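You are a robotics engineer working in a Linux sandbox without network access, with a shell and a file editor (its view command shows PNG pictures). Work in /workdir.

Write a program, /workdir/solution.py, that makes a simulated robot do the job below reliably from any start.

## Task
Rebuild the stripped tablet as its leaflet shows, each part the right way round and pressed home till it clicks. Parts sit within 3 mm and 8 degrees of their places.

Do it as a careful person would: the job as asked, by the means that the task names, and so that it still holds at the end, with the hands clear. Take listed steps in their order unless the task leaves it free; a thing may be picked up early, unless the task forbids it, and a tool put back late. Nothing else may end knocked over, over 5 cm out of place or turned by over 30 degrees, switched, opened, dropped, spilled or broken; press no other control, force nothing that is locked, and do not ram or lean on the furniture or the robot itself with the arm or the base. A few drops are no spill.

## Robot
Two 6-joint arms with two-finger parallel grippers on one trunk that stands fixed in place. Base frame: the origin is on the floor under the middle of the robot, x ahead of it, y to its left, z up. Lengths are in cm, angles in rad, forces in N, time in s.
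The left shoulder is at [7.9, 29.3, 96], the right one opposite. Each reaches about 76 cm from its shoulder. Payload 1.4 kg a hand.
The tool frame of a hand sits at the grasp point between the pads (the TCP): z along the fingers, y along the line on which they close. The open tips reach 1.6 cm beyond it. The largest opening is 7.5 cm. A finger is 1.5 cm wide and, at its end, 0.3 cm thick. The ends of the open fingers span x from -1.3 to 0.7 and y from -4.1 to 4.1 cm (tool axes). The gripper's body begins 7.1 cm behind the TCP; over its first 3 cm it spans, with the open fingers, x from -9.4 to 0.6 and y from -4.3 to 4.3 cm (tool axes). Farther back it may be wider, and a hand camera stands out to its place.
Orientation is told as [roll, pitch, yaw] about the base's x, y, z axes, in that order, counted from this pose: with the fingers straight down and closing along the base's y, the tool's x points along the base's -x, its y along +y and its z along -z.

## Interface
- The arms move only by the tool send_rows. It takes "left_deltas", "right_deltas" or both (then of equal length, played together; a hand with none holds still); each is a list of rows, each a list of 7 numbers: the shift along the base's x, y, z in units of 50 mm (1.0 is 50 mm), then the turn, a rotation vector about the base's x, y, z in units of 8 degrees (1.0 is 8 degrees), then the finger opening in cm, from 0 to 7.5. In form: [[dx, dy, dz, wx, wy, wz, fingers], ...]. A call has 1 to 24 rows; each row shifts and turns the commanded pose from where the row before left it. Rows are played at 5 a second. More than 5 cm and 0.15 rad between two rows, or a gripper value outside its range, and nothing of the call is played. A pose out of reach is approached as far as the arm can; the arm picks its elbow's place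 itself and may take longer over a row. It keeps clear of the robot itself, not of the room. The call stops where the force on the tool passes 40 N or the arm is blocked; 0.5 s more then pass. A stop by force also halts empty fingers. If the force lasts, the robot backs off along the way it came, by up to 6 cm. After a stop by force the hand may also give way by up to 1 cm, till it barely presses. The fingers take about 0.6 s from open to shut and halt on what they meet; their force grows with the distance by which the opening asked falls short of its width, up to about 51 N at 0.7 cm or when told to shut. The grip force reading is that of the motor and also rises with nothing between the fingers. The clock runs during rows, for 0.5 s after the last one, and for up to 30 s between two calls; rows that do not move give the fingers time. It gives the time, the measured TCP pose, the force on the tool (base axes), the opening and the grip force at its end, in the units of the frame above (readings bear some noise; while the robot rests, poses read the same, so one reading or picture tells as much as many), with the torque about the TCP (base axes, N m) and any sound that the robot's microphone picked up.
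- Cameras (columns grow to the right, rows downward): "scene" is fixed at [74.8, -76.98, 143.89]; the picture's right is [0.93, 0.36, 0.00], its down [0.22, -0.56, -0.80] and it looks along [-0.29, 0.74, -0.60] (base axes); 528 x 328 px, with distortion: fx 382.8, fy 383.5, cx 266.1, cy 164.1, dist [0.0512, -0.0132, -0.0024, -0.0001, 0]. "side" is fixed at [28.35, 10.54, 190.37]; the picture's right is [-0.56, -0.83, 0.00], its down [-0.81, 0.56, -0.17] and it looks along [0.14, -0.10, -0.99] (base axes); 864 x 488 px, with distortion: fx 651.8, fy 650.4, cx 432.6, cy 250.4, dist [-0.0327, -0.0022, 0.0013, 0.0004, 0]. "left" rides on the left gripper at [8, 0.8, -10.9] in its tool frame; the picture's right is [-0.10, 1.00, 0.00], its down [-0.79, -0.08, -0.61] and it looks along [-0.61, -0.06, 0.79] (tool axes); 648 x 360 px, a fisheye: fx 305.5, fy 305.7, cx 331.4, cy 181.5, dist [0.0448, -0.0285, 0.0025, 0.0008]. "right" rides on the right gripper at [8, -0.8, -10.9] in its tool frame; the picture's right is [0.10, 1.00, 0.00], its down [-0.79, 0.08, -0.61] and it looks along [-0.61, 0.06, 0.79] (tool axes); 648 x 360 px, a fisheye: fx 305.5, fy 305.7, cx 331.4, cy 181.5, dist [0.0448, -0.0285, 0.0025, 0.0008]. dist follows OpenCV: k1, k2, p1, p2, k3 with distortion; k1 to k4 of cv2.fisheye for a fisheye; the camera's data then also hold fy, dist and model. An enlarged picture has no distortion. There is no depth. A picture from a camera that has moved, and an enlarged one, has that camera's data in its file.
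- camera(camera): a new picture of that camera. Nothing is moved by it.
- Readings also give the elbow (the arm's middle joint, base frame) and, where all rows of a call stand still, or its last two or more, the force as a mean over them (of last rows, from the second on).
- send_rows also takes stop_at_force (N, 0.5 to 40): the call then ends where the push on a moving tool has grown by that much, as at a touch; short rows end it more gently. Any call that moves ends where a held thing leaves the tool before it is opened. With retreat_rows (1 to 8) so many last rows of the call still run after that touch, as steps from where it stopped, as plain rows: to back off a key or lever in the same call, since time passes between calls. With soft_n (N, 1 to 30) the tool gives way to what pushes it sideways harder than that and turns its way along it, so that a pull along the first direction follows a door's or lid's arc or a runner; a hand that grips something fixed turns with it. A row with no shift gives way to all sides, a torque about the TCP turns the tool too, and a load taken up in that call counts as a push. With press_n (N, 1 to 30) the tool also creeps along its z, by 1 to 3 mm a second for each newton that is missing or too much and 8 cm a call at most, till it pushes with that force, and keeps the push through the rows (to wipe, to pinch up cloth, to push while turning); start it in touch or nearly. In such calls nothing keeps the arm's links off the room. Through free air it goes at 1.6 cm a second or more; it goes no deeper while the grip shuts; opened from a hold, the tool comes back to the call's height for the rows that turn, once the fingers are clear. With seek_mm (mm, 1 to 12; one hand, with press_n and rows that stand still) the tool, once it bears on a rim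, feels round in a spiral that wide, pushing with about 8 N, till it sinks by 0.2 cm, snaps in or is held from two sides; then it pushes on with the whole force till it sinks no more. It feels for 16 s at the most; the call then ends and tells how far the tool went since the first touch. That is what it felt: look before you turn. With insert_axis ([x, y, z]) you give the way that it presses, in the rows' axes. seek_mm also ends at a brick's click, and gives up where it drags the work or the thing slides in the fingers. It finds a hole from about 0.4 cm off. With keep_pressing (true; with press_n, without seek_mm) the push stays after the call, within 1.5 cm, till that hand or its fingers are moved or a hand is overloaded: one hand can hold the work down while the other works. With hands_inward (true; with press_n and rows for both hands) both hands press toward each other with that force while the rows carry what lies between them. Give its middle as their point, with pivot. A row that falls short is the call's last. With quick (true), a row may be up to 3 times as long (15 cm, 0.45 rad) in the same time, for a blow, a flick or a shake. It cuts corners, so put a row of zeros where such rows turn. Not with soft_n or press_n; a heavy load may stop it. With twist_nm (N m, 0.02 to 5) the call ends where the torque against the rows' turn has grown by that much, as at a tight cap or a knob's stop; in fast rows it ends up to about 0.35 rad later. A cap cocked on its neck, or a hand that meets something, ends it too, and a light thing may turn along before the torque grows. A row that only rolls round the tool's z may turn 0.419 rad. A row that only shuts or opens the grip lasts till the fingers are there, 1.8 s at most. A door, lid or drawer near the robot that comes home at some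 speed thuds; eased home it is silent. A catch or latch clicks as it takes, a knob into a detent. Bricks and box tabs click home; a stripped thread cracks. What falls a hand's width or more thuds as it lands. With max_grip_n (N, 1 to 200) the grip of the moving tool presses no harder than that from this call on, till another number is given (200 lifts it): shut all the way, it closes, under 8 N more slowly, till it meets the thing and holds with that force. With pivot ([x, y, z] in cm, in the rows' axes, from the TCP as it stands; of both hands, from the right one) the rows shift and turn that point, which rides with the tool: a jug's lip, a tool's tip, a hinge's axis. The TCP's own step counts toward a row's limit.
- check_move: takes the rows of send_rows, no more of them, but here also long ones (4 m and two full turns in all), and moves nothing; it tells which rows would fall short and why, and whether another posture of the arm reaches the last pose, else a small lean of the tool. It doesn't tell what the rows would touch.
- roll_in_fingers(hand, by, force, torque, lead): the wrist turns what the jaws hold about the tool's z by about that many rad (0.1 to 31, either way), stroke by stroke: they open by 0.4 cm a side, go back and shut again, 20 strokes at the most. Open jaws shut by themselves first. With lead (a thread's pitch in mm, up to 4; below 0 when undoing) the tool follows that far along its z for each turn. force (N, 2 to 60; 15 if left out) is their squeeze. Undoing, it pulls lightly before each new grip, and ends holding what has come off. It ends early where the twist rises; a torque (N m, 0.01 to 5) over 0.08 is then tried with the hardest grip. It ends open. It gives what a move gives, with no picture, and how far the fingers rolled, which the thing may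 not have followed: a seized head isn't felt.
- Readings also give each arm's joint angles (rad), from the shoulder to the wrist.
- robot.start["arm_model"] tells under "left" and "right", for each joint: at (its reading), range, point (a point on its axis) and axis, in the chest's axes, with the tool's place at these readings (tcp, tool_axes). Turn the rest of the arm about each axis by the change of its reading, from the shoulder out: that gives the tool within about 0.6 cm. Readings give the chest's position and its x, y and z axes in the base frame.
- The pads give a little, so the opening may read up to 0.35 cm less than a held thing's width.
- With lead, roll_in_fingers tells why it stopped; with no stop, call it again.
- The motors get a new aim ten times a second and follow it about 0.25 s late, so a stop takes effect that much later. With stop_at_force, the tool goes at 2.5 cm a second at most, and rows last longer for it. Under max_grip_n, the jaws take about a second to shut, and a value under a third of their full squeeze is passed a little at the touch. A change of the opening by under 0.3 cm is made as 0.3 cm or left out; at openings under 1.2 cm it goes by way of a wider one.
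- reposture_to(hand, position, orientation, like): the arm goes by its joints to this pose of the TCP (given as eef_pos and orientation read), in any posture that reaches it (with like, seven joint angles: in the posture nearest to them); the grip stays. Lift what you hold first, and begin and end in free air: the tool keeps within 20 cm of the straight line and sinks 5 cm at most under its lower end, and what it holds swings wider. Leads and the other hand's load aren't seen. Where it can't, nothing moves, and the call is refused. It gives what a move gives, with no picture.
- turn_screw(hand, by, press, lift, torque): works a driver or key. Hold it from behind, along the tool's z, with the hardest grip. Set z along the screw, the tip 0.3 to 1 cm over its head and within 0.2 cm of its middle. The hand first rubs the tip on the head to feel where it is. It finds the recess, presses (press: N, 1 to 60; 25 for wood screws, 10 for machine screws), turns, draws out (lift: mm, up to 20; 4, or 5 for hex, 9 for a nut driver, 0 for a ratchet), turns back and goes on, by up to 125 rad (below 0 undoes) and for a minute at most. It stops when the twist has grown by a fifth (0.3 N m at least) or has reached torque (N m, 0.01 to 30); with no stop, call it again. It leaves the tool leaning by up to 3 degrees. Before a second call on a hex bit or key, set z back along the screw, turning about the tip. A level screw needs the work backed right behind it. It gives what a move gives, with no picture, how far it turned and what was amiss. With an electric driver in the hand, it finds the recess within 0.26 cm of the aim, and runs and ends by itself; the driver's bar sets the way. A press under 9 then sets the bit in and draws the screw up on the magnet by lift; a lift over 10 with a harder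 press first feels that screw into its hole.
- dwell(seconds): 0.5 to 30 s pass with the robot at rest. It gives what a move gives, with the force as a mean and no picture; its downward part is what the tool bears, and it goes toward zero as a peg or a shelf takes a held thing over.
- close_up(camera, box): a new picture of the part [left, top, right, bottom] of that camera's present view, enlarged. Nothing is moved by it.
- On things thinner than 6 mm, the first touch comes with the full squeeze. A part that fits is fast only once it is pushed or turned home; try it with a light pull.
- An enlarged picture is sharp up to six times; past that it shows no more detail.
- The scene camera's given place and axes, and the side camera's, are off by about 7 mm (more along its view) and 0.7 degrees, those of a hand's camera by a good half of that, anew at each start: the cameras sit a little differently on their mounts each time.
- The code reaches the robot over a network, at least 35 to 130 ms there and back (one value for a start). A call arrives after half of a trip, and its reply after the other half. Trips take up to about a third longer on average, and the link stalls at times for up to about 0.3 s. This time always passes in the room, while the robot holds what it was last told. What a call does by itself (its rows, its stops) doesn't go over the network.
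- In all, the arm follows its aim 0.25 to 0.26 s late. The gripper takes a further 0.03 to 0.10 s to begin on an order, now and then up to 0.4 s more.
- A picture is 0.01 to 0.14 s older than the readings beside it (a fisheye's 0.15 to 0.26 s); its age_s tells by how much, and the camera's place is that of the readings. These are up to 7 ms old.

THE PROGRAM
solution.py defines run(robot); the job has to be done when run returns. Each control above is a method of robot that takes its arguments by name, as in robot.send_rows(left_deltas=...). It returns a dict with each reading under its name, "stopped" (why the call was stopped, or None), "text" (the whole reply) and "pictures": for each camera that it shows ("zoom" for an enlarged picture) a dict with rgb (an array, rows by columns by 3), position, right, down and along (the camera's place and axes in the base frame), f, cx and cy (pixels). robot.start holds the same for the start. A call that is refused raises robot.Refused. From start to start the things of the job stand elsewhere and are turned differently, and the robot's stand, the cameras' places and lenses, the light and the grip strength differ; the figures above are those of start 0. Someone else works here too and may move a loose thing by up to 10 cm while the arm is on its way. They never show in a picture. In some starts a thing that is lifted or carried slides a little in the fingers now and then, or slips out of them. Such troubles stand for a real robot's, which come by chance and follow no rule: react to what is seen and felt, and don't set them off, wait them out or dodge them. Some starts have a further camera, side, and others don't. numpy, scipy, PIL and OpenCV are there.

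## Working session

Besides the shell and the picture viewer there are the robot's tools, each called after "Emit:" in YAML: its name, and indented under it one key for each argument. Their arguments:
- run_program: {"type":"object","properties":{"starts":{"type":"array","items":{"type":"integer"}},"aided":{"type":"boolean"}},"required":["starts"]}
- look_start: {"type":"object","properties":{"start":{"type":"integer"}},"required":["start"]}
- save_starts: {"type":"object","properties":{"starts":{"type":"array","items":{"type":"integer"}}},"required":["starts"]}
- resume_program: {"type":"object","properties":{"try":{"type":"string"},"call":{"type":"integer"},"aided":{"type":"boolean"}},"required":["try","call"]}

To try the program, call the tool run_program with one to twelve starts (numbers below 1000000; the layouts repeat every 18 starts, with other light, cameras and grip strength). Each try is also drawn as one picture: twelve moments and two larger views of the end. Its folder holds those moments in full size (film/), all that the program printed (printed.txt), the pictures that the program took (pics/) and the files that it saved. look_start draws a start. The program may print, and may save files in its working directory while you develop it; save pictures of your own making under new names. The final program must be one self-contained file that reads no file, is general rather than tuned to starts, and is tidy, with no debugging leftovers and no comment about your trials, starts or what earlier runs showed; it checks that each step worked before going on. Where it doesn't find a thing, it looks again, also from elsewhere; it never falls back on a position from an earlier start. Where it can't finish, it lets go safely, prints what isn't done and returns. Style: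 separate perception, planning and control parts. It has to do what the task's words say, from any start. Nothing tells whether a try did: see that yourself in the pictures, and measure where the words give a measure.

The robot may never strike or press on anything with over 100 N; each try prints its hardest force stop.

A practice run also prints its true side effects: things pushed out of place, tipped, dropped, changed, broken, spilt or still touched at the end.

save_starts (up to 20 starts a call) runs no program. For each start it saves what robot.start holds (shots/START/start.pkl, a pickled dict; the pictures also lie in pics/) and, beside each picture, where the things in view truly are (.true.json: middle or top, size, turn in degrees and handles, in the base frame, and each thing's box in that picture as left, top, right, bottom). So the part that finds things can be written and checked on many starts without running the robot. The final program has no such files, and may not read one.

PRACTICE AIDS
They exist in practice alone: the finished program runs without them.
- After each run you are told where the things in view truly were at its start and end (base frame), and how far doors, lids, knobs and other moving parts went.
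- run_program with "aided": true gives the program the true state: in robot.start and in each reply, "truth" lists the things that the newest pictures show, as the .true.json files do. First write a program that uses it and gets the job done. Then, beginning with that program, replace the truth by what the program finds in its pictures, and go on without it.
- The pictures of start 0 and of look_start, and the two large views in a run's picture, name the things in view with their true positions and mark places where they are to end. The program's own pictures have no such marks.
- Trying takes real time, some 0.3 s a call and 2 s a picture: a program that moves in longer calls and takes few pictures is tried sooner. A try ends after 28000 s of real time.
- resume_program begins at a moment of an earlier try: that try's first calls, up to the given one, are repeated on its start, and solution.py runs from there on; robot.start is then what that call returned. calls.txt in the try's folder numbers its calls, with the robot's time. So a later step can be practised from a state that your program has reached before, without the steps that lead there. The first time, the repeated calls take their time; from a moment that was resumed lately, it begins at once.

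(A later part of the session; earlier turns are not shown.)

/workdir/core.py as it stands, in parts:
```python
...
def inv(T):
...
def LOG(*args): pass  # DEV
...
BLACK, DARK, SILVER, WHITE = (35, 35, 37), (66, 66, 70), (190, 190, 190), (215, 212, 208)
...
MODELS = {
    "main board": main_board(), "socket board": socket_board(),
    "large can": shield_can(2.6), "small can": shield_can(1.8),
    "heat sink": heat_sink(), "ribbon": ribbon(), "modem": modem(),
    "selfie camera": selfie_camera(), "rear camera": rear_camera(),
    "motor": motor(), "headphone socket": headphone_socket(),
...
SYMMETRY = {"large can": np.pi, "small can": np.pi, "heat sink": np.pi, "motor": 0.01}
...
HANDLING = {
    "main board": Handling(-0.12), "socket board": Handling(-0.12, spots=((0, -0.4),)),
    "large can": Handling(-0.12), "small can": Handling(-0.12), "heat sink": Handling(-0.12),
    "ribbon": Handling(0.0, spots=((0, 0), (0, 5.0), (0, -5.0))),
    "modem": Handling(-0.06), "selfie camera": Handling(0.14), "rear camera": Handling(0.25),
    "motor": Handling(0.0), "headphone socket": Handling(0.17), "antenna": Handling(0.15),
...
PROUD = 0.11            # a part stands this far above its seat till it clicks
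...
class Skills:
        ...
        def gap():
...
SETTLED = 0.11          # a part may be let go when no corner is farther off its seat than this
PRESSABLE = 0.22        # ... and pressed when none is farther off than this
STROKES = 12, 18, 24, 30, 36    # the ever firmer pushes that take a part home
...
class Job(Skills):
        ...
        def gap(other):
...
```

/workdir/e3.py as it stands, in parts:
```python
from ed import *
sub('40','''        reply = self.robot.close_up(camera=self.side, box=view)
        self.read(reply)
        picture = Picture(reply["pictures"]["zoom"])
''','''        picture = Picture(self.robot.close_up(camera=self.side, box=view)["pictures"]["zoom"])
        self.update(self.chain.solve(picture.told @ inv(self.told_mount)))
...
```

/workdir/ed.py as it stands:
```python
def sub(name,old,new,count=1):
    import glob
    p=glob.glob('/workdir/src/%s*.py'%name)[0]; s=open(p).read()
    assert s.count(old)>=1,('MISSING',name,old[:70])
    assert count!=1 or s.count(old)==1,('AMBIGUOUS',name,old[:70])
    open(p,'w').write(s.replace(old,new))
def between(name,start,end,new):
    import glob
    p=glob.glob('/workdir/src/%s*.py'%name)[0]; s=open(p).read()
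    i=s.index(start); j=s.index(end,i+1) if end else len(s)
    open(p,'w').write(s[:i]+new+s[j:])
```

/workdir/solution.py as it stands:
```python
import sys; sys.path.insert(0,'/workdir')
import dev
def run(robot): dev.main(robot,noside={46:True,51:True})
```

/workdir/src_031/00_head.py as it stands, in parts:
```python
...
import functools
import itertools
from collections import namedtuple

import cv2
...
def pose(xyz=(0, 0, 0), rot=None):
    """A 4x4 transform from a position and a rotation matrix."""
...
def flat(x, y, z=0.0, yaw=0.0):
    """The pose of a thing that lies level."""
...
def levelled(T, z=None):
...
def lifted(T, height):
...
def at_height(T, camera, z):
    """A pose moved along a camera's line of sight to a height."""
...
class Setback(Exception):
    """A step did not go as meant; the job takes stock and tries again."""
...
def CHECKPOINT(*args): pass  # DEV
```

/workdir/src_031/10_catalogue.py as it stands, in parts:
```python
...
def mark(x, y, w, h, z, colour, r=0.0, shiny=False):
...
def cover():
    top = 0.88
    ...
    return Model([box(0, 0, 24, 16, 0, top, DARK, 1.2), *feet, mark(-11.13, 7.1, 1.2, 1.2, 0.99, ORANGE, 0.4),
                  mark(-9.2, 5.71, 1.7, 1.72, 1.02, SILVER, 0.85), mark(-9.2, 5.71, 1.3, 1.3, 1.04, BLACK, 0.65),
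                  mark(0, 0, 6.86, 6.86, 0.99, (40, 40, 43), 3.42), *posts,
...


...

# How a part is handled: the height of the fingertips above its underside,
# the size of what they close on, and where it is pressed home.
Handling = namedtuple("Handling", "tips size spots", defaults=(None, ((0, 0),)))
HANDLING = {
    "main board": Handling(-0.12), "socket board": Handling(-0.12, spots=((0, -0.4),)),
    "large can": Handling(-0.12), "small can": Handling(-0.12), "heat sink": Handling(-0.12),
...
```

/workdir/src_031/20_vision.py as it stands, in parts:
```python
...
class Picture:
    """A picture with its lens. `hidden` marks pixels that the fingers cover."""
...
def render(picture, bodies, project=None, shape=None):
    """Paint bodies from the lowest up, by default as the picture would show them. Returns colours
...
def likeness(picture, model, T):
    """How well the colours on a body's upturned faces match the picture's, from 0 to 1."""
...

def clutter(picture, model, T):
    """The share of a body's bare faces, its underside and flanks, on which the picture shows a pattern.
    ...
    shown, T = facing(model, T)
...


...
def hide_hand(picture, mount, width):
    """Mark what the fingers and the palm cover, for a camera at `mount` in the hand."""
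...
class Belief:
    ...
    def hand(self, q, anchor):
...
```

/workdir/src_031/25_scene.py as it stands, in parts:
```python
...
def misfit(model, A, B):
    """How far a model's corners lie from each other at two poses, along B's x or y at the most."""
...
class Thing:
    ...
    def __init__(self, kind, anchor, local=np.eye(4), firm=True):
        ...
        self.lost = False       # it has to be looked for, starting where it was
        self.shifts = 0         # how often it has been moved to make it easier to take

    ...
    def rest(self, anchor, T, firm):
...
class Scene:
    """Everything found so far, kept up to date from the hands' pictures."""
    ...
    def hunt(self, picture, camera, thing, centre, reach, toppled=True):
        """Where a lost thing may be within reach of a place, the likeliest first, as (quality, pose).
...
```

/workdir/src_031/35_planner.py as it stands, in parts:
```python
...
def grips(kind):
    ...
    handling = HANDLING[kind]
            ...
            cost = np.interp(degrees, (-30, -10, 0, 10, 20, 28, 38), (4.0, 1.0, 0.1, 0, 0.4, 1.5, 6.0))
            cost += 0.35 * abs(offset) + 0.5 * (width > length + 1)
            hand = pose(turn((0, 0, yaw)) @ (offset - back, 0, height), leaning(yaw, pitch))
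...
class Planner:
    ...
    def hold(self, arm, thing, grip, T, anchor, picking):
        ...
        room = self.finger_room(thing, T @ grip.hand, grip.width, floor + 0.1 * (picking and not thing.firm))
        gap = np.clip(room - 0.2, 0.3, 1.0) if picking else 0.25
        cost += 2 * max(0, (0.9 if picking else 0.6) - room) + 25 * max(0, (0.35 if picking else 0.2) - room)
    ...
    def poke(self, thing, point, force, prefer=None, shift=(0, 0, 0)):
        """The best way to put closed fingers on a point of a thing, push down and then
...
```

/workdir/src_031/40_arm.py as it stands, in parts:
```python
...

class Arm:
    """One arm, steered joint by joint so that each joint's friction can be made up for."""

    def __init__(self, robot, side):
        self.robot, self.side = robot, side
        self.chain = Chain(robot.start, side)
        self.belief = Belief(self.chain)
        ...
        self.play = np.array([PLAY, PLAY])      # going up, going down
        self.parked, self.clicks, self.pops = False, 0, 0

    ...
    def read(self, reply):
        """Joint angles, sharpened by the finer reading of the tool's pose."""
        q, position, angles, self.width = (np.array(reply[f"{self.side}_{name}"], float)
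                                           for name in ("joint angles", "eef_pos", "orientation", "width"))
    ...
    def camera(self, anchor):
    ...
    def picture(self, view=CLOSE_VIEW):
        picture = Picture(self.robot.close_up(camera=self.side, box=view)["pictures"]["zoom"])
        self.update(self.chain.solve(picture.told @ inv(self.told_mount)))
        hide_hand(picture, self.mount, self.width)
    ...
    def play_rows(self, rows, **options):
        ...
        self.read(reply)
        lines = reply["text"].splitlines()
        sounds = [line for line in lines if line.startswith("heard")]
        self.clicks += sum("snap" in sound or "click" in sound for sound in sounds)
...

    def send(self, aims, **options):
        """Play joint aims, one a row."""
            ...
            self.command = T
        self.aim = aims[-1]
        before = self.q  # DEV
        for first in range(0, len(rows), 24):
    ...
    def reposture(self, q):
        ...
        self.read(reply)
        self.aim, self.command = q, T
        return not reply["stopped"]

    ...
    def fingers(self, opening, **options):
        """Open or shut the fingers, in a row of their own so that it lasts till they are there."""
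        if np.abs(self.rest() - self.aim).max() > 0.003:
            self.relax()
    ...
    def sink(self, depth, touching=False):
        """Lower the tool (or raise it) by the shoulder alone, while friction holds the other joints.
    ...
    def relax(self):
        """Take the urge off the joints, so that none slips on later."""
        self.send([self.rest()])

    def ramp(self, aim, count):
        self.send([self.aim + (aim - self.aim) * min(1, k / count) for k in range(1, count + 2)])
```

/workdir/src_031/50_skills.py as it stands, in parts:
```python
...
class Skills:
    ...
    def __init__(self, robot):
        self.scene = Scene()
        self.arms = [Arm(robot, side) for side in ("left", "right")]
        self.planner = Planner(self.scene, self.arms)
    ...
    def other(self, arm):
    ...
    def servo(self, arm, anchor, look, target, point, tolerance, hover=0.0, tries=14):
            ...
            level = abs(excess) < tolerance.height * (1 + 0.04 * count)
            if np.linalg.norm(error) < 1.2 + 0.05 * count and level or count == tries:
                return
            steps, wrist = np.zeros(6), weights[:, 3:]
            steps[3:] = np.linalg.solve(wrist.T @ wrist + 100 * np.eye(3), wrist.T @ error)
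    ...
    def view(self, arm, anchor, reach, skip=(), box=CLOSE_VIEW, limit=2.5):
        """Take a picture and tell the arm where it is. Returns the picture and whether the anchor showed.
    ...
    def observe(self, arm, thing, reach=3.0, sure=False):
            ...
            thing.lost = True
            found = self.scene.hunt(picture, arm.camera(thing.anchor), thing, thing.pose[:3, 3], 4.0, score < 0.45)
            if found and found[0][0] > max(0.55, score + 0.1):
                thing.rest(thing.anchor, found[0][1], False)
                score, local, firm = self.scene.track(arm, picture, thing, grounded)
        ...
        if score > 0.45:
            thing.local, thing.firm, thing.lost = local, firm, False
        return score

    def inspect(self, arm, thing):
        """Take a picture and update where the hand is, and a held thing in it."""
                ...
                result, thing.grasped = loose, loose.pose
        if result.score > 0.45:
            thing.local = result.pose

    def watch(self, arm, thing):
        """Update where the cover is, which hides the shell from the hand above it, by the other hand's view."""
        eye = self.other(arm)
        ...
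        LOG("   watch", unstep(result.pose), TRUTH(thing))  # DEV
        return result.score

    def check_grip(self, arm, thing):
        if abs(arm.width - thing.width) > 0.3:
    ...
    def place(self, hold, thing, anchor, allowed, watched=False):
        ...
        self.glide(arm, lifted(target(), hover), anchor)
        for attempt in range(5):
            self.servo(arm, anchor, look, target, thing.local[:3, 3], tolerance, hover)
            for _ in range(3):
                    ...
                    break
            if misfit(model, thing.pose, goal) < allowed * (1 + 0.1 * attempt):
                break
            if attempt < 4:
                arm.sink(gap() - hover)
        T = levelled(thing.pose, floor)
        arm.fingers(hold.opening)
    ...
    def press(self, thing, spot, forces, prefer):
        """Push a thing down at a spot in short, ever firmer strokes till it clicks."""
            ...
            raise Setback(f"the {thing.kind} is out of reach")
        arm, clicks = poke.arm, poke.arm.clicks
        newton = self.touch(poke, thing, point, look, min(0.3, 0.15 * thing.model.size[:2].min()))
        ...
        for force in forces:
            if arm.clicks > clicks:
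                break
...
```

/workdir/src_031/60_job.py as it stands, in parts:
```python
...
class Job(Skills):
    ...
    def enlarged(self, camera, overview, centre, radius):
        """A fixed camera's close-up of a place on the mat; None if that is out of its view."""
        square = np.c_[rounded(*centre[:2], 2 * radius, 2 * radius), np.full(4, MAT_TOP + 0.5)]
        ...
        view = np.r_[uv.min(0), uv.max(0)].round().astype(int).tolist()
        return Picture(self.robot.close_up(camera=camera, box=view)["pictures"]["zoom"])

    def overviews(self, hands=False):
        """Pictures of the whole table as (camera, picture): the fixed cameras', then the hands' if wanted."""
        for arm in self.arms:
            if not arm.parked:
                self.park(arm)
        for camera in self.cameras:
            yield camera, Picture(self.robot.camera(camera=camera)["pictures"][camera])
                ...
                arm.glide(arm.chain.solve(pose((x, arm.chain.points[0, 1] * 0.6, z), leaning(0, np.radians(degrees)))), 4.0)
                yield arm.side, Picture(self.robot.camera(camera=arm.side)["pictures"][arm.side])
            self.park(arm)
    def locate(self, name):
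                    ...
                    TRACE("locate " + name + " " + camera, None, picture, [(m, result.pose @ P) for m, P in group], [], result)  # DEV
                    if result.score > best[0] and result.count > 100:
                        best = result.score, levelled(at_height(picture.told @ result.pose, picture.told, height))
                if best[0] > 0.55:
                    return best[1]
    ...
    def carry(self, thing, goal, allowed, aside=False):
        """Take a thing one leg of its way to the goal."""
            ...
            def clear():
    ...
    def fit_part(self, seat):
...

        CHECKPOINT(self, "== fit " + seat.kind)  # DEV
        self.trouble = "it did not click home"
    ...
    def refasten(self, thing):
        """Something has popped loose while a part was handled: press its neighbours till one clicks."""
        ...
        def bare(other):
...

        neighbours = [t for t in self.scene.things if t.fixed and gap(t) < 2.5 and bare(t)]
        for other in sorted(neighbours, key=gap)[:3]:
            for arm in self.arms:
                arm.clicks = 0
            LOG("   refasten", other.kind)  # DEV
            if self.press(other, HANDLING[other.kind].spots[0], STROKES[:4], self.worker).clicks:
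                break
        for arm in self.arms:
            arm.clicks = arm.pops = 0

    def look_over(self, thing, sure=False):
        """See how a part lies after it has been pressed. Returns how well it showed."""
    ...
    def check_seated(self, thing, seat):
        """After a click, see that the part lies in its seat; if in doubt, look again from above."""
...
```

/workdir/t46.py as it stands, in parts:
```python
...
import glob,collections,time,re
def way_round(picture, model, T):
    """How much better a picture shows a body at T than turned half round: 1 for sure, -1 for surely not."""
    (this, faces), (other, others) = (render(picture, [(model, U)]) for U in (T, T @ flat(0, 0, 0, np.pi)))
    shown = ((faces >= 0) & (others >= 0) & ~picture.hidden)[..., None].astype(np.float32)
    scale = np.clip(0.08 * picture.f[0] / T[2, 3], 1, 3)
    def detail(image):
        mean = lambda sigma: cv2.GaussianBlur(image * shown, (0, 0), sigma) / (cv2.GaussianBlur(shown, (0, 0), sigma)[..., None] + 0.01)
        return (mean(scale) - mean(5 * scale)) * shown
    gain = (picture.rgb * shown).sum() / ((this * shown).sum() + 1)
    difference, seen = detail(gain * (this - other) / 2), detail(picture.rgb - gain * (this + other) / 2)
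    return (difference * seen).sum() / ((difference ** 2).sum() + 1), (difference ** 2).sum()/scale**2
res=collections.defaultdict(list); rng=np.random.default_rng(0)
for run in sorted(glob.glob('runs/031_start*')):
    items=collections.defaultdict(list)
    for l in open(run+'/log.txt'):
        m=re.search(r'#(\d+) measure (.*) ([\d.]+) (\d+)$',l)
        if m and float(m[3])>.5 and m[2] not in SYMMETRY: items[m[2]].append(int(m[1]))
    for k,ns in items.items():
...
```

```bash
cd /workdir && cat > e29.py <<'E'
from ed import *
sub('00','import itertools\n','import itertools\nimport re\n')
# catalogue
sub('10','mark(-9.2, 5.71, 1.7, 1.72, 1.02, SILVER, 0.85), mark(-9.2, 5.71, 1.3, 1.3, 1.04, BLACK, 0.65),',
 'mark(-9.2, 5.71, 1.7, 1.72, 1.02, (140, 140, 140), 0.85),\n                  mark(-9.2, 5.71, 1.3, 1.3, 1.04, BLACK, 0.65),')
sub('10','''# How a part is handled: the height of the fingertips above its underside,
# the size of what they close on, and where it is pressed home.
Handling = namedtuple("Handling", "tips size spots", defaults=(None, ((0, 0),)))''',
'''# How a part is handled: the height of the fingertips above its underside, the size of what
# they close on, where it is pressed home, and along which axis its seat leaves them no room.
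Handling = namedtuple("Handling", "tips size spots cramped", defaults=(None, ((0, 0),), None))''')
sub('10','Handling(-0.12, spots=((0, -0.4),)),','Handling(-0.12, spots=((0, -0.4),), cramped=1),')
sub('35','cost += 0.35 * abs(offset) + 0.5 * (width > length + 1)','cost += 0.35 * abs(offset) + 0.5 * (width > length + 1) + 3 * (1 - quarter % 2 == handling.cramped)')
sub('35','gap = np.clip(room - 0.2, 0.3, 1.0) if picking else 0.25','gap = np.clip(room - 0.2, 0.3, 1.0) if picking else np.clip(room - 0.1, 0.25, 0.5)')
# vision
sub('20','''def clutter(picture, model, T):''','''def way_round(picture, model, T):
    """How much better a picture shows a body at T than turned half round: 1 for sure, -1 for surely not."""
    (this, faces), (other, others) = (render(picture, [(model, U)]) for U in (T, T @ flat(0, 0, 0, np.pi)))
    shown = ((faces >= 0) & (others >= 0) & ~picture.hidden)[..., None].astype(np.float32)
    scale = np.clip(0.08 * picture.f[0] / T[2, 3], 1, 3)

    def detail(image):
        fine, coarse = (cv2.GaussianBlur(image * shown, (0, 0), sigma)
                        / (cv2.GaussianBlur(shown, (0, 0), sigma)[..., None] + 0.01) for sigma in (scale, 5 * scale))
        return (fine - coarse) * shown

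    gain = (picture.rgb * shown).sum() / ((this * shown).sum() + 1)
    difference, seen = detail(gain * (this - other) / 2), detail(picture.rgb - gain * (this + other) / 2)
    return (difference * seen).sum() / ((difference ** 2).sum() + 1)


def clutter(picture, model, T):''')
sub('25','''        self.shifts = 0 ''','''        self.doubts = 0         # how many pictures running have shown it the other way round
        self.shifts = 0 ''')
# arm
sub('40','''class Arm:
    """One arm, steered joint by joint so that each joint's friction can be made up for."""

    def __init__(self, robot, side):
        self.robot, self.side = robot, side
''','''class Ear:
    """What the microphone has told since a part was taken in hand."""

    def __init__(self):
        self.forget()

    def forget(self):
        self.clicks = 0
        self.latched = False    # the part has clicked and not popped loose since
        self.strays = 0         # pops that must have come from other parts

    def listen(self, reply):
        for line in re.findall(r"^heard.*", reply.get("text", ""), re.MULTILINE):
            for sound in re.findall(r"snap|click|pop", line):
                self.clicks += sound != "pop"
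                self.strays += sound == "pop" and not self.latched
                self.latched = sound != "pop"
            LOG("   HEARD", line)  # DEV


class Arm:
    """One arm, steered joint by joint so that each joint's friction can be made up for."""

    def __init__(self, robot, side, ear):
        self.robot, self.side, self.ear = robot, side, ear
''')
sub('40','self.parked, self.clicks, self.pops = False, 0, 0','self.parked = self.relaxed = False')
sub('40','''        """Joint angles, sharpened by the finer reading of the tool's pose."""
''','''        """Take in the sounds, and the joint angles sharpened by the finer reading of the tool's pose."""
        self.ear.listen(reply)
''')
sub('40','''        picture = Picture(self.robot.close_up(camera=self.side, box=view)["pictures"]["zoom"])
''','''        reply = self.robot.close_up(camera=self.side, box=view)
        self.ear.listen(reply)
        picture = Picture(reply["pictures"]["zoom"])
''')
between('40','        lines = reply["text"].splitlines()\n','    def send(','''        short = [line for line in reply["text"].splitlines() if "out of reach" in line]
        return reply["stopped"] or " ".join(short)

''')
sub('40','''        self.aim = aims[-1]
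        before''','''        self.aim, self.relaxed = aims[-1], False
        before''')
sub('40','''        self.aim, self.command = q, T
''','''        self.aim, self.command, self.relaxed = q, T, False
''')
sub('40','if np.abs(self.rest() - self.aim).max() > 0.003:','if not self.relaxed and np.abs(self.rest() - self.aim).max() > 0.003:')
sub('40','''        self.send([self.rest()])
''','''        self.send([self.rest()])
        self.relaxed = True
''')
# skills
sub('50','''        self.scene = Scene()
        self.arms = [Arm(robot, side) for side in ("left", "right")]''','''        self.scene, self.ear = Scene(), Ear()
        self.arms = [Arm(robot, side, self.ear) for side in ("left", "right")]''')
sub('50','''            if np.linalg.norm(error) < 1.2 + 0.05 * count and level or count == tries:
                return
''','''            if count == tries and hover and np.linalg.norm(error) > 4:
                raise Setback("the hand can't be steered to its place")
            if np.linalg.norm(error) < 1.2 + 0.05 * count and level or count == tries:
                return
''')
sub('50','''            found = self.scene.hunt(picture, arm.camera(thing.anchor), thing, thing.pose[:3, 3], 4.0, score < 0.45)
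''','''            found = self.scene.hunt(picture, arm.camera(thing.anchor), thing, thing.pose[:3, 3],
                                    max(4.0, 0.7 * reach), score < 0.45)
''')
sub('50','''            thing.local, thing.firm, thing.lost = local, firm, False
        return score
''','''            thing.local, thing.firm, thing.lost = local, firm, False
            self.check_way(arm, picture, thing)
        return score
''')
sub('50','''        if result.score > 0.45:
            thing.local = result.pose

''','''        if result.score > 0.45:
            thing.local = result.pose
            self.check_way(arm, picture, thing)

''')
sub('50','''        return result.score

    def check_grip''','''        self.check_way(eye, picture, thing)
        return result.score

    def check_way(self, arm, picture, thing):
        """Turn a thing's pose half round if its print keeps showing that way."""
        if thing.kind in SYMMETRY or thing.toppled:
            return
        vote = way_round(picture, thing.model, inv(arm.camera(thing.anchor)) @ thing.pose)
        thing.doubts = thing.doubts + 1 if vote < -0.15 else 0
        LOG("   WAY %.2f" % vote, thing.kind) if vote < 0.1 else 0  # DEV
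        if thing.doubts >= 3:
            thing.local = thing.grasped = thing.local @ flat(0, 0, 0, np.pi)
            thing.doubts = 0
            raise Setback(f"the {thing.kind} is the other way round")

    def check_grip''')
sub('50','''            if misfit(model, thing.pose, goal) < allowed * (1 + 0.1 * attempt):
                break
            if attempt < 4:
                arm.sink(gap() - hover)
''','''            if misfit(model, thing.pose, goal) < allowed * leniency:
                break
            arm.sink(gap() - hover)
        else:
            raise Setback(f"the {thing.kind} could not be laid in its place")
''')
sub('50','        for attempt in range(5):\n            self.servo','        for leniency in (1, 1.1, 1.2, 1.3, 4):\n            self.servo')
sub('50','arm, clicks = poke.arm, poke.arm.clicks','arm, clicks = poke.arm, self.ear.clicks')
sub('50','if arm.clicks > clicks:','if self.ear.clicks > clicks:')
# job
sub('60','''        return Picture(self.robot.close_up(camera=camera, box=view)["pictures"]["zoom"])
''','''        return self.masked(camera, self.robot.close_up(camera=camera, box=view)["pictures"]["zoom"])

    def masked(self, camera, data):
        """A camera's picture, without the fingers if it rides on a hand."""
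        picture = Picture(data)
        for arm in self.arms:
            if arm.side == camera:
                hide_hand(picture, arm.mount, arm.width)
        return picture
''')
sub('60','''"""A fixed camera's close-up of a place on the mat; None if that is out of its view."""''','''"""A camera's close-up of a place on the mat; None if that is out of its view."""''')
sub('60','''yield arm.side, Picture(self.robot.camera(camera=arm.side)["pictures"][arm.side])''','''yield arm.side, self.masked(arm.side, self.robot.camera(camera=arm.side)["pictures"][arm.side])''')
sub('60','''                    if result.score > best[0] and result.count > 100:
                        best = result.score, levelled(at_height(picture.told @ result.pose, picture.told, height))
''','''                    score = result.score * (name != "cover" or likeness(picture, MODELS[name], result.pose) > 0.25)
                    if score > best[0] and result.count > 100:
                        best = score, levelled(at_height(picture.told @ result.pose, picture.told, height))
''')
between('60','        for arm in self.arms:\n            arm.clicks = 0\n\n        def step_on','        CHECKPOINT(self, "== fit','''        self.ear.forget()

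        def step_on():
            if self.ear.strays and not thing.holder:
                return self.refasten(thing)
            home = self.home(seat)
            off = np.inf if thing.holder or thing.toppled else misfit(thing.model, thing.pose, home)
            exhausted = len(tried) > len(spots)
            if self.ear.latched and off < 0.45:
                return self.check_seated(thing, seat)
            if self.ear.clicks and exhausted and off < PRESSABLE:
                self.refasten(thing)    # it clicked before and goes no deeper, so it was another part that popped
                return self.check_seated(thing, seat)
            if off > PRESSABLE * slack * (0.6 if tried else 1) or exhausted:
                tried.clear()
                self.ear.latched = False
                return self.carry(thing, lifted(home, PROUD), SETTLED * slack)
            thing.firm = True
            tried.append(spots[len(tried) % len(spots)])
            self.worker = self.press(thing, tried[-1], STROKES, self.worker)
            if not self.ear.latched:
                self.look_over(thing)

''')
between('60','        for other in sorted(neighbours, key=gap)[:3]:','    def look_over','''        for other in sorted(neighbours, key=gap)[:3]:
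            self.ear.latched = False
            LOG("   refasten", other.kind)  # DEV
            self.press(other, HANDLING[other.kind].spots[0], STROKES[:4], self.worker)
            if self.ear.latched:
                break
        self.ear.latched, self.ear.strays = False, 0

''')
sub('60','''        for arm in self.arms:
            arm.clicks = 0
        return thing.fixed''','''        self.ear.latched = False
        return thing.fixed''')
E
python e29.py && python build.py && grep -n "clicks\|pops" src/*.py hk*.py | cut -c1-150
```

```text
src/10_catalogue.py:238:PROUD = 0.11            # a part stands this far above its seat till it clicks
src/40_arm.py:20:        self.clicks = 0
src/40_arm.py:22:        self.strays = 0         # pops that must have come from other parts
src/40_arm.py:27:                self.clicks += sound != "pop"
src/50_skills.py:383:        """Push a thing down at a spot in short, ever firmer strokes till it clicks."""
src/50_skills.py:393:        arm, clicks = poke.arm, self.ear.clicks
src/50_skills.py:398:            if self.ear.clicks > clicks:
src/60_job.py:312:            if self.ear.clicks and exhausted and off < PRESSABLE:
src/60_job.py:330:        """Something has popped loose while a part was handled: press its neighbours till one clicks."""
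```

```bash
cd /workdir && cat > e30.py <<'E'
from ed import *
sub('60','''        neighbours = [t for t in self.scene.things if t.fixed and gap(t) < 2.5 and bare(t)]
''','''        neighbours = [t for t in self.scene.things if t.fixed and gap(t) < 2.5 and bare(t)]
        clicks = self.ear.clicks
''')
sub('60','''        self.ear.latched, self.ear.strays = False, 0
''','''        self.ear.forget()
        self.ear.clicks = clicks
''')
E
python e30.py && python build.py dev "noside={46:True,55:True,59:True,66:True}" && cat sm.py && ls runs | tail -3 && df -h /workdir | tail -1 && du -sh runs
```

```text
"""sm.py RUN...: one line per part: seconds, legs, landings, presses, last force, setbacks"""
import sys,re,glob
for pat in sys.argv[1:]:
  for d in sorted(glob.glob(f'/workdir/runs/{pat}*')):
    try: L=open(d+'/log.txt').read().split('\n')
    except FileNotFoundError: continue
    out=[];cur=None;t0=0
    for l in L:
        m=re.match(r'\s*(\d+)\s+([\d.]+)\s+(.*)',l)
        if not m: continue
        n,t,x=int(m[1]),float(m[2]),m[3]
        if '== fit' in x or '== clear' in x or cur is None:
            cur=dict(name='survey' if cur is None else 'clear' if 'clear' in x else re.search(r'== fit (.*?) pics',x)[1],n=n,t=t if cur else 0,legs=0,land=0,press=0,f=0,sb=[],done=False); out.append(cur)
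        cur['t1']=t
        cur['legs']+=x.startswith('route'); cur['land']+=x.startswith('landed')
        if x.startswith('pushed'):
            f=int(x.split()[1]); cur['press']+=f<=cur['f'] or not cur['f']; cur['f']=f; cur['lag']=x.split()[3]
        if x.startswith('SETBACK'): cur['sb'].append(re.sub(r'stopped in row \d+ \(\w+ hand\): |the |; .*|\(.*','',x[8:])[:28])
        if x.startswith('SLID'): cur['sb'].append('slid')
        if x.startswith('JUMP'): cur['sb'].append('J')
        if x.startswith('HEARD') and 'snap' not in x: cur['sb'].append(x[13:25].upper())
        cur['done']|=x.startswith('DONE')
    print(d.split('/')[-1],'; '.join('%s@%d %ds%s%s%s f%d%s'%(''.join(w[:4] for w in c['name'].split()),c['n'],c['t1']-c['t'],' L%d'%c['legs']*(c['legs']>1),' l%d'%c['land']*(c['land']>c['legs']+1),' P%d'%c['press']*(c['press']>1),c['f'],' ['+','.join('%s%s'%(s,'*%d'%c['sb'].count(s)*(c['sb'].count(s)>1)) for s in dict.fromkeys(c['sb']))+']' if c['sb'] else '') for c in out if c['t1']>c['t'] or c['legs']).replace(' f0',''))
031_start50
031_start51
031_start52
/dev/vda        252G   13G   69G  16% /
11G	runs
```

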